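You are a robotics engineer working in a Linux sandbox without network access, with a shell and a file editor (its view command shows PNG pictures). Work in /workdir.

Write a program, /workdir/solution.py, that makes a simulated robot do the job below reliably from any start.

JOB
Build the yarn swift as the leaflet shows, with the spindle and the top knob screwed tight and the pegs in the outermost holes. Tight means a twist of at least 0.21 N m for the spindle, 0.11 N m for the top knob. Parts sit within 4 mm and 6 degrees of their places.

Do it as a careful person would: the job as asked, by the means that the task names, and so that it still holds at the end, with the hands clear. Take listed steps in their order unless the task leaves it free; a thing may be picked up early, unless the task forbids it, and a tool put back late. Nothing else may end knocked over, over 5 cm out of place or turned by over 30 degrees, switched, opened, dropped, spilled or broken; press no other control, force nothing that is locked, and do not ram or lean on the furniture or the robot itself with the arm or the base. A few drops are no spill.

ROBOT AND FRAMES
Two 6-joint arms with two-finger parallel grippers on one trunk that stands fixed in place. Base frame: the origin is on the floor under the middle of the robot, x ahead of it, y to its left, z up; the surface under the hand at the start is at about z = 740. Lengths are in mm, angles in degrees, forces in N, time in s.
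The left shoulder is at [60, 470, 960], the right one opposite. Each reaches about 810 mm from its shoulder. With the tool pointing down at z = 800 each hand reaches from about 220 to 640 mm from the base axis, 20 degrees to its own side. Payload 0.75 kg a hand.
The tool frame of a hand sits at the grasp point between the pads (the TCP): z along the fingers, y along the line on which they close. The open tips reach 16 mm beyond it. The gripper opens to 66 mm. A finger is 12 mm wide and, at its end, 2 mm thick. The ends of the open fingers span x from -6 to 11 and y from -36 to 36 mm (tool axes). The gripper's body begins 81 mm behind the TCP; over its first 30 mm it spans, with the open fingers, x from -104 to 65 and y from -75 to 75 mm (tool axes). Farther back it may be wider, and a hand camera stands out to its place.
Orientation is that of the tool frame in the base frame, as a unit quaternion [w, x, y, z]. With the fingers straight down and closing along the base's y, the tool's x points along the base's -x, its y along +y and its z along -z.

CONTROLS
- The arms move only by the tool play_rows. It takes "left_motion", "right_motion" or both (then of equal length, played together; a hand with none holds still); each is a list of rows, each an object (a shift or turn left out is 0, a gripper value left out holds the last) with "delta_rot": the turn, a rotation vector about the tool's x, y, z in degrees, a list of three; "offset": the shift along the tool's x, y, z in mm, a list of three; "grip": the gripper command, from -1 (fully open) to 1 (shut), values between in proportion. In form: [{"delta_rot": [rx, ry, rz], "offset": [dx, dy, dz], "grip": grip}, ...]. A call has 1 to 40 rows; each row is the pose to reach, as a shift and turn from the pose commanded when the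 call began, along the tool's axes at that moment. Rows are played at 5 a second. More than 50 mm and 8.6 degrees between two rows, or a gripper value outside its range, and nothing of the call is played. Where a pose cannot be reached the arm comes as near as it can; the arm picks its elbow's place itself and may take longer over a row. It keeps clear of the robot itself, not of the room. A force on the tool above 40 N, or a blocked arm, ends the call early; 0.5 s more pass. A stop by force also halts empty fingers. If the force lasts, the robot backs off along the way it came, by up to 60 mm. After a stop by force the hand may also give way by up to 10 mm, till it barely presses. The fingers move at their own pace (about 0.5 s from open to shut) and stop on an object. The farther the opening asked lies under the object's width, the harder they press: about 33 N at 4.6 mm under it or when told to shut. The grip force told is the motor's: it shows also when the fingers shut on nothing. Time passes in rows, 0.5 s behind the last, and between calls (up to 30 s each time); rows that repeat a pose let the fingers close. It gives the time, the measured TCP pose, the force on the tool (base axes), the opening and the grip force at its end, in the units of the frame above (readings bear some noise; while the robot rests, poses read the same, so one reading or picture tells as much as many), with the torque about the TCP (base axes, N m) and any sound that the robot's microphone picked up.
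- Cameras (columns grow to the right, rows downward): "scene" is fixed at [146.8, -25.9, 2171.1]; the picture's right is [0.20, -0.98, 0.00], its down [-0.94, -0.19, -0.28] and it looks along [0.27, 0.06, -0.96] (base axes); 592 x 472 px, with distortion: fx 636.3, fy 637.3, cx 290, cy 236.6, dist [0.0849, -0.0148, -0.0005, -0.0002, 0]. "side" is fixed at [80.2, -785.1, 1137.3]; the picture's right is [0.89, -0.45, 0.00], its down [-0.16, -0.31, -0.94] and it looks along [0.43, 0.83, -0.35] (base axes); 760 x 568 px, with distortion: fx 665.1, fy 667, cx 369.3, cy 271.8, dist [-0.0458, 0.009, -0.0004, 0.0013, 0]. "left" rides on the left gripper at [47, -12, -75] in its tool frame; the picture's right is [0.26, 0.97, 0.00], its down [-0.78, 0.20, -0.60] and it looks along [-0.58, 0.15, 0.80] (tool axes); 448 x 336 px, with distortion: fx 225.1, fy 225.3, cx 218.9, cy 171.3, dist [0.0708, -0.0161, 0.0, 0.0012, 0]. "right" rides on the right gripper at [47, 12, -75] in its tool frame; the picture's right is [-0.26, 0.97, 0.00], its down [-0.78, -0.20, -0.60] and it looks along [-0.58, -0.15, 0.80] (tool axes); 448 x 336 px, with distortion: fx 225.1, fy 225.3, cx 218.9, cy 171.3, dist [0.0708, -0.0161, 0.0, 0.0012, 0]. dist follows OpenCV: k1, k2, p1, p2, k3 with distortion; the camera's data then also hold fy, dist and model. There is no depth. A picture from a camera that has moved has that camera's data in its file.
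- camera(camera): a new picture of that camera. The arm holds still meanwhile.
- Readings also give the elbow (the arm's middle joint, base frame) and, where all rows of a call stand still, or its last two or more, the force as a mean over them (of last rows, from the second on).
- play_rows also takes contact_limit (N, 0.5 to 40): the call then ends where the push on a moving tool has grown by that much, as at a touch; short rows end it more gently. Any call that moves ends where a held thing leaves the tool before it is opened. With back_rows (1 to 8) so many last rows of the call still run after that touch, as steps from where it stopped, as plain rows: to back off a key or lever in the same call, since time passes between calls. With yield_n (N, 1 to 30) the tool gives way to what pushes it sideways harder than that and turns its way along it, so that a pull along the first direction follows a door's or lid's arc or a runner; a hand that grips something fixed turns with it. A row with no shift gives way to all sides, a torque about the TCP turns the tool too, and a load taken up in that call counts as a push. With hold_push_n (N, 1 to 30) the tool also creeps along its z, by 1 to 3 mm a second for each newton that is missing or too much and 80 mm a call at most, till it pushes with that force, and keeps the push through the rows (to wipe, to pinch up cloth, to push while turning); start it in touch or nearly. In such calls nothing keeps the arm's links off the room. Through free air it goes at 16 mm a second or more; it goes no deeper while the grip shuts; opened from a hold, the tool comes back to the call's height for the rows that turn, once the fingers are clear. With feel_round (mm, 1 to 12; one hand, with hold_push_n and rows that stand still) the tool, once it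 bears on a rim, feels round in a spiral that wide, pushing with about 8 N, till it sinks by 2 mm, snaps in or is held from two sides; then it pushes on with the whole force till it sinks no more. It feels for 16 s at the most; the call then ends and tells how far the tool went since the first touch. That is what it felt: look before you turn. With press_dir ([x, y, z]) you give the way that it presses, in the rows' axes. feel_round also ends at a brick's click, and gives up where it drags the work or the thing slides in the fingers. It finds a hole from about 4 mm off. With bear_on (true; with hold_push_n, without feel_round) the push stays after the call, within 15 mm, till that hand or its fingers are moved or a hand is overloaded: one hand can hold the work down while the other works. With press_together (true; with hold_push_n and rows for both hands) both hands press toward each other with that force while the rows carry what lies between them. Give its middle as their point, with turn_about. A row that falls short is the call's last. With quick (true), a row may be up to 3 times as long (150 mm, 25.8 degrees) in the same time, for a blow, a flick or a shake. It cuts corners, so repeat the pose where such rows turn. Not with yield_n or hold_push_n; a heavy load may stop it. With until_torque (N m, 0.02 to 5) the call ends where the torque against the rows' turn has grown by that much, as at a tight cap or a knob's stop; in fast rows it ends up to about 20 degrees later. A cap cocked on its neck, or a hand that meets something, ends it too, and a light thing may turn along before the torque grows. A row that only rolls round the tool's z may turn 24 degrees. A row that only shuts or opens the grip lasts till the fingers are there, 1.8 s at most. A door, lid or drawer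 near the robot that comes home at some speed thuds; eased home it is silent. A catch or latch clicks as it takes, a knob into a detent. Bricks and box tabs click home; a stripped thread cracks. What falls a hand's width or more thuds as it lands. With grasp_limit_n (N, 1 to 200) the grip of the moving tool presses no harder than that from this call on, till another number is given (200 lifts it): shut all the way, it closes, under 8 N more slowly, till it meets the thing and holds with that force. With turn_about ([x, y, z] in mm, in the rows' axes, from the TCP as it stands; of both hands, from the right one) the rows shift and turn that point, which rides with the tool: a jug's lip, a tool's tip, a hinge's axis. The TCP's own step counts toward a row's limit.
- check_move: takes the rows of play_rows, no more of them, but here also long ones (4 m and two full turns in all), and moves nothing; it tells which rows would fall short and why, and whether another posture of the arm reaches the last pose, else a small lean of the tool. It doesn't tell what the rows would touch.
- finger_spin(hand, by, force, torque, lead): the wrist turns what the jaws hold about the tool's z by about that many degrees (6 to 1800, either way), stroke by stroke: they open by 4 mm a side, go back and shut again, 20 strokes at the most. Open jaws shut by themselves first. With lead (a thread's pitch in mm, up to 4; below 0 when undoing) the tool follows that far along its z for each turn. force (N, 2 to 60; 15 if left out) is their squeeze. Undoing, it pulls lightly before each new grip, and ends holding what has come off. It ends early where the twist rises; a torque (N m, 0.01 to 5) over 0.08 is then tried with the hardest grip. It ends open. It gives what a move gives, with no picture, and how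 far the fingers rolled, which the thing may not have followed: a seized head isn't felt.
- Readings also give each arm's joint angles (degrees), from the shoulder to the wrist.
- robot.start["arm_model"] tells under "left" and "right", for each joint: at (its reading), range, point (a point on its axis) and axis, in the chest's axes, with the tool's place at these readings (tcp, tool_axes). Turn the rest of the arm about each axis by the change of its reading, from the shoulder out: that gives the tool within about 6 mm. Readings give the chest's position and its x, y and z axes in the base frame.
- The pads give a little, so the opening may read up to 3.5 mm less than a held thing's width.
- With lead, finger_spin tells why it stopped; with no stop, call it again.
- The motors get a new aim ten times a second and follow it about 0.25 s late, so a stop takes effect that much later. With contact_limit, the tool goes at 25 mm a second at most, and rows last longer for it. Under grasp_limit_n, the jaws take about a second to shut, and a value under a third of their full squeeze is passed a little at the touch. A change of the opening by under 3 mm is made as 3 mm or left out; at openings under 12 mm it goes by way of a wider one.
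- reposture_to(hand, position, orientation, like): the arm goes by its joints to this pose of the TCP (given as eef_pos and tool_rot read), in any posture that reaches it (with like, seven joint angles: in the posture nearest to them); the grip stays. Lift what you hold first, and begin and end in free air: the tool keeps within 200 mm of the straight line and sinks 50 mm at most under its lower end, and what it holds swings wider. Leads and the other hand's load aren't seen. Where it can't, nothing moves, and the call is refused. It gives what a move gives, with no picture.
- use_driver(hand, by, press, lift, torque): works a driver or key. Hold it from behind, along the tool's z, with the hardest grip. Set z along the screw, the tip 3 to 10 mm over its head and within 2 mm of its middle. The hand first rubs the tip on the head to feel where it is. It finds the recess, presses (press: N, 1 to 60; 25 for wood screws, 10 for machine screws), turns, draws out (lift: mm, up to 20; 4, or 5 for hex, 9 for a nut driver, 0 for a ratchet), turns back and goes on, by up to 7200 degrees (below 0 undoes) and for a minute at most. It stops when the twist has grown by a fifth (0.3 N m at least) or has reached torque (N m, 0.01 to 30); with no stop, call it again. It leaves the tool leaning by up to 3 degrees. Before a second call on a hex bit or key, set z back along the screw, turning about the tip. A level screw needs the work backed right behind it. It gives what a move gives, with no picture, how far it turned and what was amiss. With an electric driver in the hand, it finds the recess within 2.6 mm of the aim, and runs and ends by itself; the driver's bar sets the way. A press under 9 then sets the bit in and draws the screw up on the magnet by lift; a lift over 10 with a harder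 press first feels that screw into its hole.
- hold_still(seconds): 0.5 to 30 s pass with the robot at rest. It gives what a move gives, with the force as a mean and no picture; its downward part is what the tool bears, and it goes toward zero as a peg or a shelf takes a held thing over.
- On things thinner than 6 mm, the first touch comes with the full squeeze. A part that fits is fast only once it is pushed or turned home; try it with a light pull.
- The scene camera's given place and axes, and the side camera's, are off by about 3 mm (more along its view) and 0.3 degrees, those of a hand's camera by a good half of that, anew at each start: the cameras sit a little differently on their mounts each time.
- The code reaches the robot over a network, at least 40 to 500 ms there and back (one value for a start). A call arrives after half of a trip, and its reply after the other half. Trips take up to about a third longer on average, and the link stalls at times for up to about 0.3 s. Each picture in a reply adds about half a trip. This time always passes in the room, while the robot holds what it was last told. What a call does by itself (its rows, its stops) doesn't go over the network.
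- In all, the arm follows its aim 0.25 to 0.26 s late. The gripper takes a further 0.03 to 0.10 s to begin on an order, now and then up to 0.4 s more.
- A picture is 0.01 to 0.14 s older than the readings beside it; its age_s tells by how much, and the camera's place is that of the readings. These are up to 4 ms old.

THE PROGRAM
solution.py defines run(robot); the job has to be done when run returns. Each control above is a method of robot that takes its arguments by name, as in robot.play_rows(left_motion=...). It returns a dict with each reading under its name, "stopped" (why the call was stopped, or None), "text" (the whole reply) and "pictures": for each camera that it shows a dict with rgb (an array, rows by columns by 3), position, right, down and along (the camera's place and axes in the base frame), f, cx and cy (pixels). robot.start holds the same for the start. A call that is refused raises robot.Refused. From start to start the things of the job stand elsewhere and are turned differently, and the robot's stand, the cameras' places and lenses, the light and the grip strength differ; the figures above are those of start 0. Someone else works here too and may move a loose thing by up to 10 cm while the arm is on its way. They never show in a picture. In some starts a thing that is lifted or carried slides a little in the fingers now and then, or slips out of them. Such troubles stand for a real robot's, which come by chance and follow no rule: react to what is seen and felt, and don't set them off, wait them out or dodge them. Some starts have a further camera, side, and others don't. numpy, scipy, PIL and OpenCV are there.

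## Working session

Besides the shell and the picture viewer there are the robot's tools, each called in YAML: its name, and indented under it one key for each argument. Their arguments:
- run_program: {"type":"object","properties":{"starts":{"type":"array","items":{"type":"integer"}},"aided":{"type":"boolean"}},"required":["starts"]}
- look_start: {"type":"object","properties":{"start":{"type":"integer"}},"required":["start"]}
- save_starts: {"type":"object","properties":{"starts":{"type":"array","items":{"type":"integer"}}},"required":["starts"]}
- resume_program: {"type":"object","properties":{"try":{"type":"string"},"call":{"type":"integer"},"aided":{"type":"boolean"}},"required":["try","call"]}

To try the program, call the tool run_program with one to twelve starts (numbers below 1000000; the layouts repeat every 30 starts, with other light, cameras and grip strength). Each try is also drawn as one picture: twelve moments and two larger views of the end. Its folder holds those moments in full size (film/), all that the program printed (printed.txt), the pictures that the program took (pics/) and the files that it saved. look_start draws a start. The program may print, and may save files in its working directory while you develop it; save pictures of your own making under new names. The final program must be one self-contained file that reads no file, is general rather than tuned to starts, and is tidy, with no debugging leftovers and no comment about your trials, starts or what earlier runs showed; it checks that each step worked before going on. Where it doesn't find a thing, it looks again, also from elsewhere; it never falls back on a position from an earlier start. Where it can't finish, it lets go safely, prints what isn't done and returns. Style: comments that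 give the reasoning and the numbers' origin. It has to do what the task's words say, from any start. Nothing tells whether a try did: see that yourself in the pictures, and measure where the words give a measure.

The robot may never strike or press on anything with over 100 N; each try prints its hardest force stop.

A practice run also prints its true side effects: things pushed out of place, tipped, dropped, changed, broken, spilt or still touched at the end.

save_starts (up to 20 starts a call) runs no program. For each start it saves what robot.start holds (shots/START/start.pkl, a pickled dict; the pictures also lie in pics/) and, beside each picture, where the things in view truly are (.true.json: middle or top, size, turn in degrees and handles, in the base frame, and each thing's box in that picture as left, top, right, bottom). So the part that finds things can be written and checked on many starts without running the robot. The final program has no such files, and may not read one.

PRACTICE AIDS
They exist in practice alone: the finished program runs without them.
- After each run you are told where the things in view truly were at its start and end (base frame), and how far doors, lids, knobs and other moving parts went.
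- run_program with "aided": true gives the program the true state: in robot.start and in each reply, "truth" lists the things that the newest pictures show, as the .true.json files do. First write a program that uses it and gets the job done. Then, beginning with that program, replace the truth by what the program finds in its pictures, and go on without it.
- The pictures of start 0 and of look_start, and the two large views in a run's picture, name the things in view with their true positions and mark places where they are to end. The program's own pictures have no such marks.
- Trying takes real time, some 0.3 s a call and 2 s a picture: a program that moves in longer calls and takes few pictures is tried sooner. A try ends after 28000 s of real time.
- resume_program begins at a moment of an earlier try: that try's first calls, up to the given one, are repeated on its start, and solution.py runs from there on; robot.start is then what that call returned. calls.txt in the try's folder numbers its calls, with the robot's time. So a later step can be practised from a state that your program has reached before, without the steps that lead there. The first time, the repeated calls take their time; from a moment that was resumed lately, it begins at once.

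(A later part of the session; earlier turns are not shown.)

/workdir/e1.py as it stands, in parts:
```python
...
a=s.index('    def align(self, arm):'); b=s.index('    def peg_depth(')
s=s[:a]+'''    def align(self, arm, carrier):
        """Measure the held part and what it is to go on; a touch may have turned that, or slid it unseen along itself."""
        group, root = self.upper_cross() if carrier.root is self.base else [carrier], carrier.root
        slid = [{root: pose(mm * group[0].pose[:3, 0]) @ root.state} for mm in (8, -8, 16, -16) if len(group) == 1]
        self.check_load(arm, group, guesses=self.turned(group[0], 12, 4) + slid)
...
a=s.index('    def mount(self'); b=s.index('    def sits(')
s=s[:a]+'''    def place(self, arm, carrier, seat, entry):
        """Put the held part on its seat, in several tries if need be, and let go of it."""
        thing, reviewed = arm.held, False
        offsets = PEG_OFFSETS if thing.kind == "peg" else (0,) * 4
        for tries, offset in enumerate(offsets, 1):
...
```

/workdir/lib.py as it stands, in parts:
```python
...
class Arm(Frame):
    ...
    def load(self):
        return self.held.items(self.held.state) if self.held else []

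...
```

run_program:
  starts: [300,301,302,303,304,305,306,307,308,309,310,311]

```text
start 300: the program ran to its end; ended at 1423 s after 742 calls; force stops 0; side effects: none; picture: runs/053_start300/film.png
truly, at the start (base frame, mm): swift base bar middle [537.0, -28.0, 752.0], turned -5.0 degrees; swift foot bar middle [411.0, 321.0, 752.0], turned -95.0 degrees; spacer middle [605.0, 277.0, 750.0], turned -145.0 degrees; thick washer middle [575.0, -128.0, 744.0], turned -133.0 degrees; swift arm middle [320.0, -199.0, 749.0], turned -97.0 degrees; swift arm middle [315.0, 267.0, 749.0], turned -92.0 degrees; thick washer middle [477.0, 124.0, 744.0], turned 101.0 degrees; yarn peg middle [486.0, -227.0, 807.0], turned -100.0 degrees; yarn peg middle [478.0, -274.0, 807.0], turned -100.0 degrees; yarn peg middle [470.0, -321.0, 807.0], turned -100.0 degrees; yarn peg middle [462.0, -369.0, 807.0], turned -100.0 degrees; spindle middle [685.0, 126.0, 755.0], turned -85.0 degrees; top knob middle [514.0, 465.0, 752.0], turned -21.0 degrees; spindle block middle [518.0, 390.0, 754.0], turned -90.0 degrees; peg block middle [474.0, -298.0, 755.0], turned -100.0 degrees
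truly, at the end (base frame, mm): swift base bar middle [479.0, 140.0, 752.0], turned 35.0 degrees; swift foot bar middle [479.0, 140.0, 752.0], turned -55.0 degrees; spacer middle [479.0, 140.0, 796.0], turned 175.0 degrees; thick washer middle [479.0, 140.0, 836.0], turned 92.0 degrees; swift arm middle [479.0, 140.0, 823.0], turned 73.0 degrees; swift arm middle [479.0, 140.0, 823.0], turned 162.0 degrees; thick washer middle [478.0, 140.0, 810.0], turned -129.0 degrees; yarn peg middle [426.0, -34.0, 876.0], turned -77.0 degrees; yarn peg middle [306.0, 195.0, 876.0], turned -164.0 degrees; yarn peg middle [531.0, 313.0, 876.0], turned 132.0 degrees; yarn peg middle [651.0, 85.0, 876.0], turned 71.0 degrees; spindle middle [479.0, 140.0, 798.0], turned -179.0 degrees; top knob middle [479.0, 140.0, 853.0], turned 5.0 degrees; cork brake ring middle [378.0, -680.0, 744.0], turned -90.0 degrees; cork brake ring middle [408.0, -600.0, 744.0], turned -90.0 degrees; cork brake ring middle [378.0, -520.0, 744.0], turned -90.0 degrees
The swift is built.

start 301: the program ran to its end; ended at 1326 s after 765 calls; force stops 0; side effects: none; picture: runs/053_start301/film.png
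truly, at the start (base frame, mm): swift base bar middle [433.0, -24.0, 752.0], turned 29.0 degrees; swift foot bar middle [416.0, 364.0, 752.0], turned -80.0 degrees; spacer middle [468.0, 108.0, 750.0], turned 108.0 degrees; thick washer middle [317.0, -185.0, 744.0], turned 71.0 degrees; swift arm middle [616.0, -179.0, 749.0], turned -93.0 degrees; swift arm middle [313.0, 297.0, 749.0], turned -93.0 degrees; thick washer middle [591.0, 269.0, 744.0], turned -142.0 degrees; yarn peg middle [497.0, -207.0, 807.0], turned -93.0 degrees; yarn peg middle [494.0, -255.0, 807.0], turned -93.0 degrees; yarn peg middle [491.0, -303.0, 807.0], turned -93.0 degrees; yarn peg middle [488.0, -351.0, 807.0], turned -93.0 degrees; spindle middle [647.0, 246.0, 755.0], turned 73.0 degrees; top knob middle [616.0, 132.0, 752.0], turned -4.0 degrees; peg block middle [493.0, -279.0, 755.0], turned -93.0 degrees; spindle block middle [518.0, 440.0, 754.0], turned -90.0 degrees
truly, at the end (base frame, mm): swift base bar middle [439.0, 45.0, 752.0], turned 15.0 degrees; swift foot bar middle [439.0, 45.0, 752.0], turned -74.0 degrees; spacer middle [440.0, 45.0, 796.0], turned 108.0 degrees; thick washer middle [439.0, 45.0, 836.0], turned -144.0 degrees; swift arm middle [440.0, 44.0, 823.0], turned 96.0 degrees; swift arm middle [440.0, 45.0, 823.0], turned -173.0 degrees; thick washer middle [439.0, 44.0, 810.0], turned 22.0 degrees; yarn peg middle [260.0, 22.0, 876.0], turned -53.0 degrees; yarn peg middle [458.0, -136.0, 876.0], turned 51.0 degrees; yarn peg middle [619.0, 66.0, 876.0], turned 143.0 degrees; yarn peg middle [421.0, 224.0, 876.0], turned 153.0 degrees; spindle middle [439.0, 45.0, 798.0], turned 174.0 degrees; top knob middle [439.0, 45.0, 853.0], turned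 -143.0 degrees; cork brake ring middle [378.0, -630.0, 744.0], turned -90.0 degrees; cork brake ring middle [408.0, -550.0, 744.0], turned -90.0 degrees; yarn guide post middle [508.0, -640.0, 808.0], turned -90.0 degrees
The swift is built.

start 302: the program ran to its end; ended at 1009 s after 480 calls; force stops 0; side effects: none; picture: runs/053_start302/film.png
truly, at the start (base frame, mm): swift base bar middle [557.0, -288.0, 752.0], turned 106.0 degrees; swift foot bar middle [318.0, 297.0, 752.0], turned -88.0 degrees; spacer middle [497.0, 165.0, 750.0], turned -15.0 degrees; thick washer middle [403.0, 55.0, 744.0], turned 42.0 degrees; swift arm middle [260.0, -295.0, 749.0], turned -87.0 degrees; swift arm middle [207.0, 187.0, 749.0], turned -89.0 degrees; thick washer middle [271.0, 59.0, 744.0], turned 60.0 degrees; yarn peg middle [390.0, -228.0, 807.0], turned -98.0 degrees; yarn peg middle [384.0, -276.0, 807.0], turned -98.0 degrees; yarn peg middle [377.0, -324.0, 807.0], turned -98.0 degrees; yarn peg middle [371.0, -371.0, 807.0], turned -98.0 degrees; spindle middle [519.0, 17.0, 755.0], turned 87.0 degrees; top knob middle [501.0, -88.0, 752.0], turned -54.0 degrees; peg block middle [380.0, -300.0, 755.0], turned -98.0 degrees; steel rod middle [486.0, -578.0, 836.0], turned -90.0 degrees; cork brake ring middle [278.0, -570.0, 744.0], turned -90.0 degrees
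truly, at the end (base frame, mm): swift base bar middle [428.0, 208.0, 752.0], turned -132.0 degrees; swift foot bar middle [428.0, 208.0, 752.0], turned -42.0 degrees; spacer middle [427.0, 209.0, 796.0], turned -11.0 degrees; thick washer middle [428.0, 208.0, 810.0], turned 60.0 degrees; swift arm middle [343.0, -119.0, 757.0], turned -92.0 degrees; swift arm middle [218.0, 187.0, 749.0], turned -90.0 degrees; thick washer middle [271.0, 59.0, 744.0], turned 60.0 degrees; yarn peg middle [390.0, -228.0, 807.0], turned -98.0 degrees; yarn peg middle [384.0, -276.0, 807.0], turned -98.0 degrees; yarn peg middle [378.0, -324.0, 807.0], turned -98.0 degrees; yarn peg middle [371.0, -371.0, 807.0], turned -98.0 degrees; spindle middle [428.0, 208.0, 798.0], turned -144.0 degrees; top knob middle [592.0, 402.0, 752.0], turned -59.0 degrees; steel rod middle [486.0, -628.0, 836.0], turned -90.0 degrees; steel rod middle [486.0, -678.0, 836.0], turned -90.0 degrees; yarn guide post middle [408.0, -740.0, 808.0], turned -90.0 degrees
Stopped because no hand can take the dark arm to its place. Not done: fit the dark arm, fit the light arm, fit the washer, fit the knob, fit the peg, fit the peg, fit the peg, fit the peg.

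start 303: the program ran to its end; ended at 1250 s after 740 calls; force stops 0; side effects: none; picture: runs/053_start303/film.png
truly, at the start (base frame, mm): swift base bar middle [458.0, 289.0, 752.0], turned -90.0 degrees; swift foot bar middle [366.0, 305.0, 752.0], turned 91.0 degrees; spacer middle [511.0, 100.0, 750.0], turned 42.0 degrees; thick washer middle [590.0, -80.0, 744.0], turned -142.0 degrees; swift arm middle [362.0, -174.0, 749.0], turned -90.0 degrees; swift arm middle [250.0, 247.0, 749.0], turned -92.0 degrees; thick washer middle [611.0, 210.0, 744.0], turned -94.0 degrees; yarn peg middle [435.0, -100.0, 807.0], turned -64.0 degrees; yarn peg middle [456.0, -144.0, 807.0], turned -64.0 degrees; yarn peg middle [477.0, -187.0, 807.0], turned -64.0 degrees; yarn peg middle [498.0, -230.0, 807.0], turned -64.0 degrees; spindle middle [612.0, 497.0, 755.0], turned -73.0 degrees; top knob middle [330.0, 473.0, 752.0], turned -140.0 degrees; spindle block middle [468.0, 490.0, 754.0], turned -90.0 degrees; peg block middle [467.0, -165.0, 755.0], turned -64.0 degrees
truly, at the end (base frame, mm): swift base bar middle [431.0, 194.0, 752.0], turned -92.0 degrees; swift foot bar middle [431.0, 194.0, 752.0], turned 179.0 degrees; spacer middle [431.0, 194.0, 796.0], turned 25.0 degrees; thick washer middle [431.0, 194.0, 836.0], turned 8.0 degrees; swift arm middle [431.0, 194.0, 823.0], turned -23.0 degrees; swift arm middle [431.0, 194.0, 823.0], turned 66.0 degrees; thick washer middle [431.0, 194.0, 810.0], turned 44.0 degrees; yarn peg middle [359.0, 29.0, 876.0], turned -38.0 degrees; yarn peg middle [264.0, 264.0, 876.0], turned -142.0 degrees; yarn peg middle [503.0, 360.0, 876.0], turned 145.0 degrees; yarn peg middle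 [598.0, 124.0, 876.0], turned 98.0 degrees; spindle middle [431.0, 194.0, 798.0], turned -27.0 degrees; top knob middle [431.0, 194.0, 853.0], turned -176.0 degrees; cork brake ring middle [328.0, -580.0, 744.0], turned -90.0 degrees; yarn guide post middle [458.0, -590.0, 808.0], turned -90.0 degrees; cork brake ring middle [358.0, -500.0, 744.0], turned -90.0 degrees
The swift is built.

start 304: the program ran to its end; ended at 1574 s after 748 calls; force stops 0; side effects: none; picture: runs/053_start304/film.png
truly, at the start (base frame, mm): swift base bar middle [501.0, -45.0, 752.0], turned 91.0 degrees; swift foot bar middle [480.0, 185.0, 752.0], turned 2.0 degrees; spacer middle [595.0, 363.0, 750.0], turned -77.0 degrees; thick washer middle [504.0, -244.0, 744.0], turned -51.0 degrees; swift arm middle [289.0, -173.0, 749.0], turned -93.0 degrees; swift arm middle [280.0, 316.0, 749.0], turned 85.0 degrees; thick washer middle [619.0, 279.0, 744.0], turned -89.0 degrees; yarn peg middle [412.0, -184.0, 807.0], turned -99.0 degrees; yarn peg middle [404.0, -231.0, 807.0], turned -99.0 degrees; yarn peg middle [397.0, -279.0, 807.0], turned -99.0 degrees; yarn peg middle [389.0, -326.0, 807.0], turned -99.0 degrees; spindle middle [505.0, 340.0, 755.0], turned -142.0 degrees; top knob middle [591.0, 78.0, 752.0], turned -7.0 degrees; peg block middle [401.0, -255.0, 755.0], turned -99.0 degrees; steel rod middle [536.0, -478.0, 836.0], turned -90.0 degrees; cork brake ring middle [328.0, -470.0, 744.0], turned -90.0 degrees
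truly, at the end (base frame, mm): swift base bar middle [448.0, 104.0, 752.0], turned 179.0 degrees; swift foot bar middle [448.0, 104.0, 752.0], turned -90.0 degrees; spacer middle [448.0, 104.0, 796.0], turned -103.0 degrees; thick washer middle [448.0, 104.0, 836.0], turned -2.0 degrees; swift arm middle [448.0, 104.0, 823.0], turned 82.0 degrees; swift arm middle [448.0, 104.0, 823.0], turned -9.0 degrees; thick washer middle [448.0, 104.0, 810.0], turned 16.0 degrees; yarn peg middle [424.0, -75.0, 876.0], turned -82.0 degrees; yarn peg middle [269.0, 132.0, 876.0], turned -174.0 degrees; yarn peg middle [472.0, 284.0, 876.0], turned 97.0 degrees; yarn peg middle [627.0, 77.0, 876.0], turned 69.0 degrees; spindle middle [448.0, 104.0, 798.0], turned 161.0 degrees; top knob middle [448.0, 104.0, 853.0], turned -13.0 degrees; cork brake ring middle [328.0, -630.0, 744.0], turned -90.0 degrees; yarn guide post middle [458.0, -640.0, 808.0], turned -90.0 degrees; cork brake ring middle [358.0, -550.0, 744.0], turned -90.0 degrees
The swift is built.

start 305: the program ran to its end; ended at 1243 s after 661 calls; force stops 0; side effects: none; picture: runs/053_start305/film.png
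truly, at the start (base frame, mm): swift base bar middle [415.0, 65.0, 752.0], turned -97.0 degrees; swift foot bar middle [346.0, 442.0, 752.0], turned -82.0 degrees; spacer middle [490.0, 268.0, 750.0], turned -151.0 degrees; thick washer middle [609.0, 175.0, 744.0], turned 158.0 degrees; swift arm middle [285.0, -86.0, 749.0], turned -96.0 degrees; swift arm middle [244.0, 401.0, 749.0], turned 95.0 degrees; thick washer middle [428.0, 267.0, 744.0], turned 73.0 degrees; yarn peg middle [530.0, -8.0, 807.0], turned -96.0 degrees; yarn peg middle [525.0, -56.0, 807.0], turned -96.0 degrees; yarn peg middle [521.0, -104.0, 807.0], turned -96.0 degrees; yarn peg middle [516.0, -152.0, 807.0], turned -96.0 degrees; spindle middle [559.0, 569.0, 755.0], turned 93.0 degrees; top knob middle [505.0, 210.0, 752.0], turned 70.0 degrees; yarn guide post middle [458.0, -540.0, 808.0], turned -90.0 degrees; lazy kate base middle [451.0, -750.0, 761.0], turned -90.0 degrees; cork brake ring middle [328.0, -530.0, 744.0], turned -90.0 degrees
truly, at the end (base frame, mm): swift base bar middle [431.0, 220.0, 752.0], turned 39.0 degrees; swift foot bar middle [431.0, 220.0, 752.0], turned -50.0 degrees; spacer middle [431.0, 220.0, 796.0], turned -174.0 degrees; thick washer middle [431.0, 220.0, 836.0], turned 20.0 degrees; swift arm middle [432.0, 220.0, 823.0], turned 85.0 degrees; swift arm middle [432.0, 220.0, 823.0], turned -6.0 degrees; thick washer middle [432.0, 220.0, 810.0], turned -150.0 degrees; yarn peg middle [415.0, 39.0, 876.0], turned -81.0 degrees; yarn peg middle [252.0, 240.0, 876.0], turned -142.0 degrees; yarn peg middle [449.0, 400.0, 876.0], turned 129.0 degrees; yarn peg middle [612.0, 199.0, 876.0], turned 50.0 degrees; spindle middle [431.0, 220.0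, 798.0], turned -10.0 degrees; top knob middle [431.0, 220.0, 853.0], turned 64.0 degrees; yarn guide post middle [458.0, -540.0, 808.0], turned -90.0 degrees; cork brake ring middle [328.0, -530.0, 744.0], turned -90.0 degrees; spindle block middle [468.0, 540.0, 754.0], turned -90.0 degrees
The swift is built.

start 306: the program ran to its end; ended at 1358 s after 747 calls; force stops 0; side effects: none; picture: runs/053_start306/film.png
truly, at the start (base frame, mm): swift base bar middle [568.0, 96.0, 752.0], turned -96.0 degrees; swift foot bar middle [383.0, 363.0, 752.0], turned -84.0 degrees; spacer middle [229.0, 379.0, 750.0], turned 30.0 degrees; thick washer middle [496.0, -75.0, 744.0], turned 164.0 degrees; swift arm middle [265.0, -143.0, 749.0], turned 95.0 degrees; swift arm middle [297.0, 312.0, 749.0], turned -92.0 degrees; thick washer middle [406.0, 92.0, 744.0], turned 77.0 degrees; yarn peg middle [411.0, -124.0, 807.0], turned -102.0 degrees; yarn peg middle [401.0, -171.0, 807.0], turned -102.0 degrees; yarn peg middle [392.0, -217.0, 807.0], turned -102.0 degrees; yarn peg middle [382.0, -264.0, 807.0], turned -102.0 degrees; spindle middle [564.0, 322.0, 755.0], turned -69.0 degrees; top knob middle [468.0, 377.0, 752.0], turned 153.0 degrees; peg block middle [396.0, -194.0, 755.0], turned -102.0 degrees; steel rod middle [536.0, -428.0, 836.0], turned -90.0 degrees; cork brake ring middle [328.0, -420.0, 744.0], turned -90.0 degrees
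truly, at the end (base frame, mm): swift base bar middle [446.0, 119.0, 752.0], turned -158.0 degrees; swift foot bar middle [446.0, 119.0, 752.0], turned -68.0 degrees; spacer middle [446.0, 119.0, 796.0], turned -68.0 degrees; thick washer middle [446.0, 119.0, 836.0], turned -115.0 degrees; swift arm middle [445.0, 119.0, 823.0], turned 166.0 degrees; swift arm middle [445.0, 119.0, 823.0], turned 76.0 degrees; thick washer middle [445.0, 119.0, 810.0], turned -96.0 degrees; yarn peg middle [400.0, -56.0, 876.0], turned -105.0 degrees; yarn peg middle [270.0, 164.0, 876.0], turned 165.0 degrees; yarn peg middle [490.0, 295.0, 876.0], turned 87.0 degrees; yarn peg middle [621.0, 74.0, 876.0], turned 64.0 degrees; spindle middle [446.0, 119.0, 798.0], turned -10.0 degrees; top knob middle [446.0, 119.0, 853.0], turned 117.0 degrees; cork brake ring middle [328.0, -580.0, 744.0], turned -90.0 degrees; yarn guide post middle [458.0, -590.0, 808.0], turned -90.0 degrees; cork brake ring middle [358.0, -500.0, 744.0], turned -90.0 degrees
The swift is built.

start 307: the program ran to its end; ended at 1242 s after 712 calls; force stops 0; side effects: none; picture: runs/053_start307/film.png
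truly, at the start (base frame, mm): swift base bar middle [429.0, 100.0, 752.0], turned 98.0 degrees; swift foot bar middle [382.0, 441.0, 752.0], turned 90.0 degrees; spacer middle [529.0, 362.0, 750.0], turned 110.0 degrees; thick washer middle [511.0, 9.0, 744.0], turned 164.0 degrees; swift arm middle [256.0, -131.0, 749.0], turned -86.0 degrees; swift arm middle [286.0, 304.0, 749.0], turned -77.0 degrees; thick washer middle [515.0, 177.0, 744.0], turned 148.0 degrees; yarn peg middle [411.0, -106.0, 807.0], turned -69.0 degrees; yarn peg middle [428.0, -151.0, 807.0], turned -69.0 degrees; yarn peg middle [446.0, -196.0, 807.0], turned -69.0 degrees; yarn peg middle [463.0, -240.0, 807.0], turned -69.0 degrees; spindle middle [606.0, 451.0, 755.0], turned -52.0 degrees; top knob middle [584.0, 265.0, 752.0], turned 64.0 degrees; peg block middle [437.0, -173.0, 755.0], turned -69.0 degrees; leaflet middle [698.0, 0.0, 873.0], turned -80.0 degrees; spindle block middle [468.0, 490.0, 754.0], turned -90.0 degrees
truly, at the end (base frame, mm): swift base bar middle [394.0, 130.0, 752.0], turned 82.0 degrees; swift foot bar middle [394.0, 130.0, 752.0], turned -7.0 degrees; spacer middle [394.0, 131.0, 796.0], turned 64.0 degrees; thick washer middle [394.0, 130.0, 836.0], turned -104.0 degrees; swift arm middle [394.0, 131.0, 823.0], turned 168.0 degrees; swift arm middle [394.0, 131.0, 823.0], turned 77.0 degrees; thick washer middle [394.0, 131.0, 810.0], turned 36.0 degrees; yarn peg middle [353.0, -46.0, 876.0], turned -58.0 degrees; yarn peg middle [216.0, 168.0, 876.0], turned -147.0 degrees; yarn peg middle [574.0, 96.0, 876.0], turned 134.0 degrees; yarn peg middle [434.0, 307.0, 876.0], turned 109.0 degrees; spindle middle [394.0, 130.0, 798.0], turned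 -131.0 degrees; top knob middle [394.0, 130.0, 853.0], turned 84.0 degrees; cork brake ring middle [328.0, -580.0, 744.0], turned -90.0 degrees; yarn guide post middle [458.0, -590.0, 808.0], turned -90.0 degrees; cork brake ring middle [358.0, -500.0, 744.0], turned -90.0 degrees
The swift is built.

start 308: the program ran to its end; ended at 1103 s after 641 calls; force stops 0; side effects: none; picture: runs/053_start308/film.png
truly, at the start (base frame, mm): swift base bar middle [425.0, 113.0, 752.0], turned -89.0 degrees; swift foot bar middle [582.0, 368.0, 752.0], turned 74.0 degrees; spacer middle [355.0, 107.0, 750.0], turned 16.0 degrees; thick washer middle [556.0, 26.0, 744.0], turned -168.0 degrees; swift arm middle [438.0, -238.0, 749.0], turned 178.0 degrees; swift arm middle [277.0, 385.0, 749.0], turned -87.0 degrees; thick washer middle [558.0, 163.0, 744.0], turned 162.0 degrees; yarn peg middle [315.0, -22.0, 807.0], turned -107.0 degrees; yarn peg middle [301.0, -68.0, 807.0], turned -107.0 degrees; yarn peg middle [286.0, -114.0, 807.0], turned -107.0 degrees; yarn peg middle [272.0, -160.0, 807.0], turned -107.0 degrees; spindle middle [317.0, 552.0, 758.0], turned 27.0 degrees; top knob middle [503.0, 118.0, 752.0], turned -98.0 degrees; peg block middle [294.0, -91.0, 755.0], turned -107.0 degrees; leaflet middle [762.0, 229.0, 873.0], turned -91.0 degrees; spindle block middle [468.0, 590.0, 754.0], turned -90.0 degrees
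truly, at the end (base frame, mm): swift base bar middle [442.0, 384.0, 752.0], turned 66.0 degrees; swift foot bar middle [442.0, 384.0, 752.0], turned -23.0 degrees; spacer middle [442.0, 384.0, 796.0], turned 49.0 degrees; thick washer middle [441.0, 384.0, 836.0], turned -97.0 degrees; swift arm middle [442.0, 384.0, 823.0], turned -62.0 degrees; swift arm middle [441.0, 384.0, 823.0], turned 28.0 degrees; thick washer middle [441.0, 384.0, 810.0], turned 143.0 degrees; yarn peg middle [281.0, 301.0, 876.0], turned -77.0 degrees; yarn peg middle [525.0, 224.0, 876.0], turned -78.0 degrees; yarn peg middle [602.0, 468.0, 876.0], turned -49.0 degrees; yarn peg middle [357.0, 544.0, 876.0], turned -16.0 degrees; spindle middle [442.0, 384.0, 798.0], turned -41.0 degrees; top knob middle [442.0, 384.0, 853.0], turned -79.0 degrees; cork brake ring middle [328.0, -480.0, 744.0], turned -90.0 degrees; lazy kate base middle [451.0, -700.0, 761.0], turned -90.0 degrees; yarn guide post middle [458.0, -490.0, 808.0], turned -90.0 degrees
The swift is built.

start 309: the program ran to its end; ended at 1390 s after 759 calls; force stops 0; side effects: none; picture: runs/053_start309/film.png
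truly, at the start (base frame, mm): swift base bar middle [381.0, 17.0, 752.0], turned 75.0 degrees; swift foot bar middle [305.0, 308.0, 752.0], turned -96.0 degrees; spacer middle [478.0, 96.0, 750.0], turned 65.0 degrees; thick washer middle [503.0, 22.0, 744.0], turned 74.0 degrees; swift arm middle [226.0, -207.0, 749.0], turned -89.0 degrees; swift arm middle [219.0, 296.0, 749.0], turned -90.0 degrees; thick washer middle [396.0, 212.0, 744.0], turned 6.0 degrees; yarn peg middle [371.0, -221.0, 807.0], turned -65.0 degrees; yarn peg middle [392.0, -265.0, 807.0], turned -65.0 degrees; yarn peg middle [412.0, -308.0, 807.0], turned -65.0 degrees; yarn peg middle [432.0, -352.0, 807.0], turned -65.0 degrees; spindle middle [539.0, 157.0, 755.0], turned -4.0 degrees; top knob middle [566.0, 103.0, 752.0], turned 23.0 degrees; peg block middle [402.0, -287.0, 755.0], turned -65.0 degrees; spindle block middle [418.0, 440.0, 754.0], turned -90.0 degrees; leaflet middle [719.0, 138.0, 873.0], turned -93.0 degrees
truly, at the end (base frame, mm): swift base bar middle [400.0, 228.0, 752.0], turned 88.0 degrees; swift foot bar middle [400.0, 228.0, 752.0], turned -1.0 degrees; spacer middle [401.0, 228.0, 796.0], turned 101.0 degrees; thick washer middle [401.0, 228.0, 836.0], turned -90.0 degrees; swift arm middle [401.0, 228.0, 823.0], turned -122.0 degrees; swift arm middle [401.0, 228.0, 823.0], turned 149.0 degrees; thick washer middle [401.0, 228.0, 810.0], turned -137.0 degrees; yarn peg middle [306.0, 74.0, 876.0], turned -43.0 degrees; yarn peg middle [556.0, 135.0, 876.0], turned 58.0 degrees; yarn peg middle [496.0, 381.0, 876.0], turned -179.0 degrees; yarn peg middle [245.0, 320.0, 876.0], turned -155.0 degrees; spindle middle [400.0, 228.0, 798.0], turned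 -142.0 degrees; top knob middle [400.0, 228.0, 853.0], turned 38.0 degrees; yarn guide post middle [408.0, -640.0, 808.0], turned -90.0 degrees; cork brake ring middle [278.0, -630.0, 744.0], turned -90.0 degrees; steel rod middle [486.0, -578.0, 836.0], turned -90.0 degrees
The swift is built.

start 310: the program ran to its end; ended at 1296 s after 747 calls; force stops 0; side effects: none; picture: runs/053_start310/film.png
truly, at the start (base frame, mm): swift base bar middle [432.0, 13.0, 752.0], turned -13.0 degrees; swift foot bar middle [307.0, 372.0, 752.0], turned -88.0 degrees; spacer middle [415.0, 301.0, 750.0], turned -51.0 degrees; thick washer middle [347.0, -357.0, 744.0], turned -85.0 degrees; swift arm middle [228.0, -163.0, 749.0], turned 96.0 degrees; swift arm middle [219.0, 261.0, 749.0], turned -96.0 degrees; thick washer middle [410.0, 185.0, 744.0], turned 105.0 degrees; yarn peg middle [360.0, -139.0, 807.0], turned -104.0 degrees; yarn peg middle [348.0, -186.0, 807.0], turned -104.0 degrees; yarn peg middle [337.0, -233.0, 807.0], turned -104.0 degrees; yarn peg middle [325.0, -279.0, 807.0], turned -104.0 degrees; spindle middle [513.0, 261.0, 755.0], turned -79.0 degrees; top knob middle [342.0, 149.0, 752.0], turned -99.0 degrees; peg block middle [342.0, -209.0, 755.0], turned -104.0 degrees; steel rod middle [486.0, -428.0, 836.0], turned -90.0 degrees; cork brake ring middle [278.0, -420.0, 744.0], turned -90.0 degrees
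truly, at the end (base frame, mm): swift base bar middle [394.0, 104.0, 752.0], turned 39.0 degrees; swift foot bar middle [394.0, 104.0, 752.0], turned -51.0 degrees; spacer middle [395.0, 104.0, 796.0], turned -84.0 degrees; thick washer middle [394.0, 104.0, 836.0], turned 131.0 degrees; swift arm middle [394.0, 104.0, 823.0], turned 94.0 degrees; swift arm middle [394.0, 104.0, 823.0], turned 3.0 degrees; thick washer middle [394.0, 104.0, 810.0], turned -86.0 degrees; yarn peg middle [406.0, -76.0, 876.0], turned -101.0 degrees; yarn peg middle [213.0, 95.0, 876.0], turned 167.0 degrees; yarn peg middle [575.0, 113.0, 876.0], turned 106.0 degrees; yarn peg middle [382.0, 285.0, 876.0], turned 94.0 degrees; spindle middle [394.0, 104.0, 798.0], turned -6.0 degrees; top knob middle [394.0, 104.0, 853.0], turned -162.0 degrees; yarn guide post middle [408.0, -590.0, 808.0], turned -90.0 degrees; cork brake ring middle [278.0, -580.0, 744.0], turned -90.0 degrees; steel rod middle [486.0, -528.0, 836.0], turned -90.0 degrees
The swift is built.

start 311: the program ran to its end; ended at 1266 s after 727 calls; force stops 0; side effects: none; picture: runs/053_start311/film.png
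truly, at the start (base frame, mm): swift base bar middle [412.0, -74.0, 752.0], turned -93.0 degrees; swift foot bar middle [348.0, 235.0, 752.0], turned -91.0 degrees; spacer middle [486.0, -56.0, 750.0], turned -130.0 degrees; thick washer middle [569.0, -90.0, 744.0], turned -150.0 degrees; swift arm middle [308.0, -310.0, 749.0], turned -94.0 degrees; swift arm middle [272.0, 200.0, 749.0], turned -88.0 degrees; thick washer middle [297.0, -57.0, 744.0], turned -158.0 degrees; yarn peg middle [457.0, -292.0, 807.0], turned -100.0 degrees; yarn peg middle [448.0, -339.0, 807.0], turned -100.0 degrees; yarn peg middle [440.0, -386.0, 807.0], turned -100.0 degrees; yarn peg middle [432.0, -434.0, 807.0], turned -100.0 degrees; spindle middle [657.0, 333.0, 755.0], turned -83.0 degrees; top knob middle [505.0, 192.0, 752.0], turned -94.0 degrees; peg block middle [444.0, -363.0, 755.0], turned -100.0 degrees; steel rod middle [536.0, -578.0, 836.0], turned -90.0 degrees; leaflet middle [746.0, -87.0, 873.0], turned -96.0 degrees
truly, at the end (base frame, mm): swift base bar middle [457.0, 78.0, 752.0], turned -142.0 degrees; swift foot bar middle [457.0, 78.0, 752.0], turned -52.0 degrees; spacer middle [456.0, 78.0, 796.0], turned 0.0 degrees; thick washer middle [456.0, 78.0, 810.0], turned 64.0 degrees; swift arm middle [456.0, 78.0, 823.0], turned -59.0 degrees; swift arm middle [456.0, 78.0, 823.0], turned -148.0 degrees; thick washer middle [456.0, 78.0, 836.0], turned 67.0 degrees; yarn peg middle [302.0, -17.0, 876.0], turned -58.0 degrees; yarn peg middle [549.0, -77.0, 876.0], turned 46.0 degrees; yarn peg middle [363.0, 234.0, 876.0], turned 136.0 degrees; yarn peg middle [610.0, 174.0, 876.0], turned 152.0 degrees; spindle middle [457.0, 78.0, 798.0],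 turned 144.0 degrees; top knob middle [457.0, 78.0, 853.0], turned -103.0 degrees; cork brake ring middle [328.0, -570.0, 744.0], turned -90.0 degrees; cork brake ring middle [358.0, -650.0, 744.0], turned -90.0 degrees; cork brake ring middle [328.0, -730.0, 744.0], turned -90.0 degrees
The swift is built.
```

```bash
cd /workdir; grep -n -i "left the tool\|thud\|stopped" runs/053_start302/calls.txt | cut -c1-220 | head; wc -l runs/053_start302/calls.txt; sed -n 400,482p runs/053_start302/calls.txt | cut -c1-110; ls runs/053_start302 runs/053_start302/pics | tail -22
```

```text
480 runs/053_start302/calls.txt
400 785.7 s play_rows
401 786.6 s play_rows
402 788.3 s play_rows
403 792.1 s play_rows
404 792.3 s camera
405 794.3 s camera
406 799.7 s play_rows
407 799.9 s camera
408 804.5 s play_rows
409 804.7 s camera
410 810.6 s play_rows
411 810.8 s camera
412 817.3 s play_rows
413 818.2 s play_rows
414 823.1 s play_rows
415 823.3 s camera
416 825.6 s camera
417 831.2 s play_rows
418 831.5 s camera
419 836.2 s play_rows
420 836.4 s camera
421 842.4 s play_rows
422 842.6 s camera
423 849.8 s play_rows
424 850.7 s play_rows
425 855.6 s play_rows
426 855.8 s camera
427 857.8 s camera
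428 863.0 s play_rows
429 863.1 s camera
430 868.0 s play_rows
431 868.2 s camera
432 874.1 s play_rows
433 874.3 s camera
434 880.8 s play_rows
435 881.6 s play_rows
436 886.5 s play_rows
437 886.7 s camera
438 888.8 s camera
439 894.0 s play_rows
440 894.2 s camera
441 898.9 s play_rows
442 899.1 s camera
443 905.1 s play_rows
444 905.3 s camera
445 911.9 s play_rows
446 912.8 s play_rows
447 917.8 s play_rows
448 917.9 s camera
449 919.9 s camera
450 925.1 s play_rows
451 925.3 s camera
452 929.9 s play_rows
453 930.1 s camera
454 935.9 s play_rows
455 936.0 s camera
456 942.4 s play_rows
457 943.3 s play_rows
458 948.4 s play_rows
459 948.6 s camera
460 950.6 s camera
461 955.7 s play_rows
462 955.9 s camera
463 960.5 s play_rows
464 960.7 s camera
465 966.5 s play_rows
466 966.7 s camera
467 973.0 s play_rows
468 973.9 s play_rows
469 979.0 s play_rows
470 979.2 s camera
471 981.1 s camera
472 986.1 s play_rows
473 986.3 s camera
474 990.9 s play_rows
475 991.1 s camera
476 996.8 s play_rows
477 997.0 s camera
478 1003.0 s play_rows
479 1003.9 s play_rows
480 1009.0 s play_rows
495_left.json
495_left.png
499_scene.json
499_scene.png
500_side.json
500_side.png
502_left.json
502_left.png
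504_left.json
504_left.png
506_left.json
506_left.png
510_scene.json
510_scene.png
511_side.json
511_side.png
513_left.json
513_left.png
515_left.json
515_left.png
517_left.json
517_left.png
```

View /workdir/runs/053_start302/film.png

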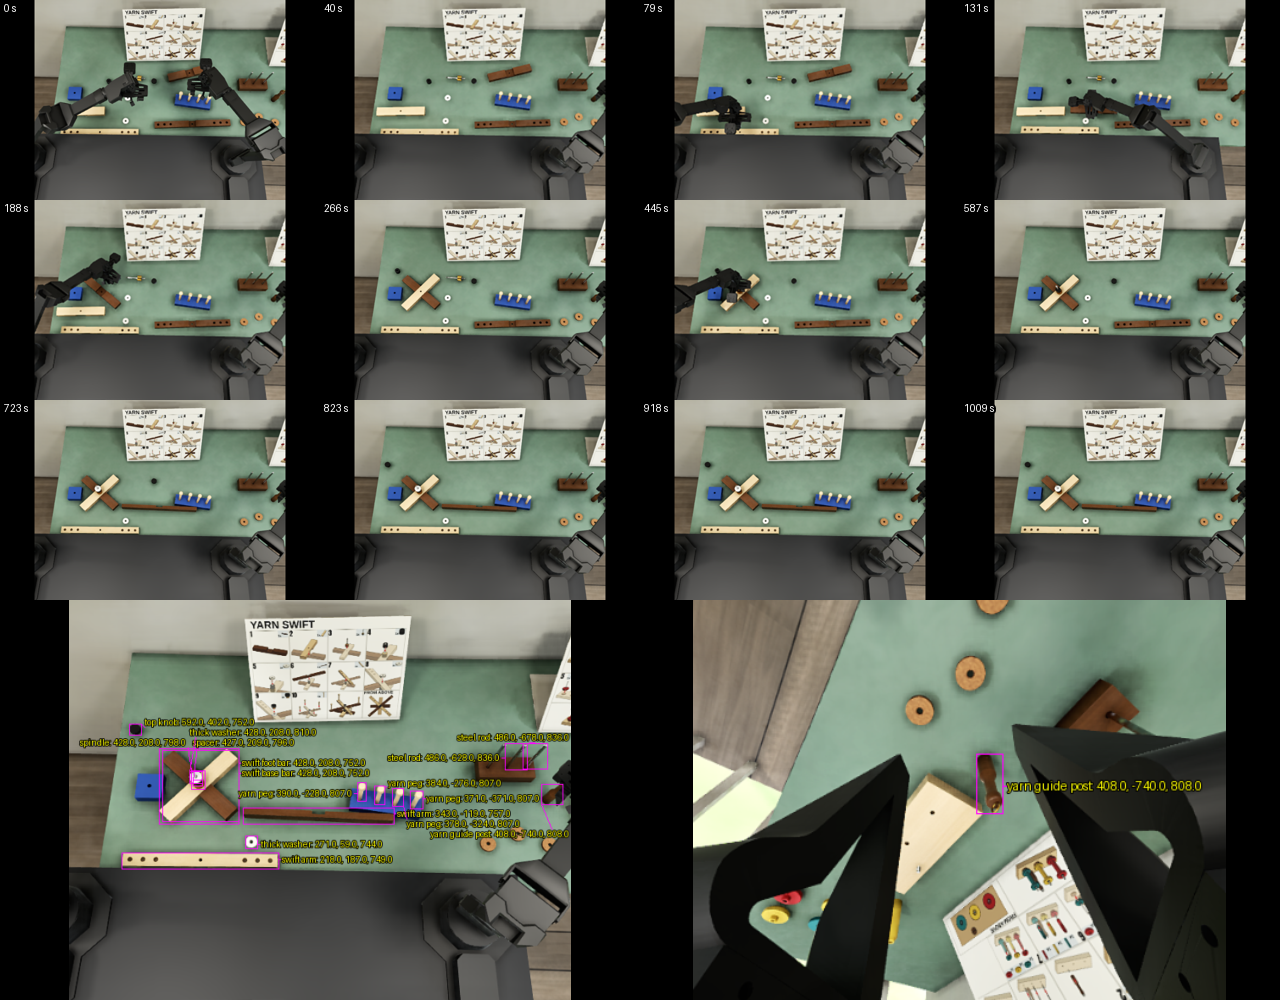

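```bash
cd /workdir; awk '$2>625 && $2<735' runs/053_start302/calls.txt | tr '\n' ';' | sed 's/ s play_rows/p/g; s/ s camera/C/g'; echo; cat runs/053_start302/pics/499_scene.json | cut -c1-600; python3 - <<'EOF'
import json,glob
for f in sorted(glob.glob('/workdir/runs/053_start302/pics/*.json')):
    if f.endswith('true.json'): continue
    j=json.load(open(f)); t=j.get('time_s',j.get('clock'))
    if t and 625<t<735: print(f.split('/')[-1],t,end='; ')
EOF
grep -n "def fetch" -A75 src/h_hands.py
```

```text
317 625.2p;318 625.5C;319 630.6p;320 630.8C;321 639.3p;322 639.5C;323 641.0p;324 641.2C;325 642.9p;326 644.5p;327 644.7C;328 647.1p;329 648.0p;330 649.5p;331 652.2p;332 656.9p;333 657.1C;334 666.2p;335 666.4C;336 668.2p;337 668.4C;338 670.1p;339 671.0p;340 671.9p;341 672.8p;342 673.8p;343 674.0C;344 676.1p;345 676.3C;346 682.1p;347 682.3C;348 683.8p;349 685.1p;350 687.0p;351 688.7p;352 688.9C;353 694.9p;354 701.6p;355 701.8C;356 702.9p;357 703.1C;358 704.8p;359 705.7p;360 706.6p;361 707.7p;362 707.9C;363 709.8p;364 710.0C;365 712.2p;366 713.1p;367 714.2p;368 715.9p;369 722.4p;370 722.6C;371 724.6C;372 729.8p;373 730.0C;374 734.7p;375 734.9C;
{"position": [-117.0, -106.1, 2138.5], "right": [0.013, -0.9999, 0.0], "down": [-0.9397, -0.0122, -0.3417], "along": [0.3416, 0.0044, -0.9398], "f": 636.3, "cx": 290.0, "cy": 236.6, "fy": 637.3, "dist": [0.0849, -0.0148, -0.0005, -0.0002, 0], "model": "radial", "age_s": 0.114}
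348:    def fetch(self, goal):
349-        """Get a part into a hand, in a grip that suits its goal; returns the arm and the goal as it is then turned."""
350-        def spot():
351-            stance = self.relay(self.resting_stance(thing), goal)
352-            return stance and thing.items(stance.at)
353-
354-        thing = goal.thing
355-        for _ in range(6):
356-            start = self.resting_stance(thing)
357-            cost, key = start.link(goal)
358-            stance = self.relay(start, goal, cost - 1.5) if start.effort(goal) < cost else None
359-            LOG("fetch", thing.kind, cost, key and (key[0].side, lean(start.hold(key)[1] @ start.grip(key).tool), start.grip(key)[1:]))
360-            if stance:
361-                self.shift(start, stance)
362-            elif key:
363-                self.pick(start, key)
364-                return key[0], goal.hold(key)[1]
365-            elif not self.make_room(thing, spot):
366-                break
367-        raise Trouble("no hand can take the %s to its place" % thing.kind)
368-
369-
```

```bash
cd /workdir; ls runs/053_start302/pics/*.png | sed 's/.*\///; s/.png//' | tail -112 | head -60 | tr '\n' ' '; grep -c camera runs/053_start302/calls.txt; python3 - <<'EOF'
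import glob,cv2,numpy as np
pics=[p for p in sorted(glob.glob('/workdir/runs/053_start302/pics/*.png')) if not p.split('/')[-1].startswith('000')]
calls=[l.split() for l in open('/workdir/runs/053_start302/calls.txt') if 'camera' in l]
print(len(pics),len(calls))
# count from the end
m={int(c[0]):p for c,p in zip(calls[::-1],pics[::-1])}
ims=[]
for n in (333,335,337,343,345,347,352,355,357,362,364,370):
    i=cv2.resize(cv2.imread(m[n]),(448,336)); cv2.putText(i,'%d %s'%(n,m[n].split('/')[-1]),(5,20),0,0.6,(0,255,255),2); ims.append(i)
cv2.imwrite('/workdir/v/a.png',np.vstack([np.hstack(ims[k:k+4]) for k in (0,4,8)]))
EOF
```

```text
098_left 100_scene 102_left 104_left 111_left 113_left 116_left 122_left 125_left 127_left 133_left 135_left 138_left 140_left 156_left 158_left 168_left 170_scene 172_left 174_left 181_left 183_left 185_left 188_left 210_left 212_scene 214_left 216_left 227_left 238_left 248_left 259_left 270_left 283_left 292_left 296_scene 298_left 300_left 305_left 307_left 309_left 311_left 326_left 328_scene 330_left 332_left 335_left 337_left 339_left 341_left 356_left 358_scene 360_right 362_right 365_right 371_scene 373_right 375_right 381_right 383_right 136
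136 136
```

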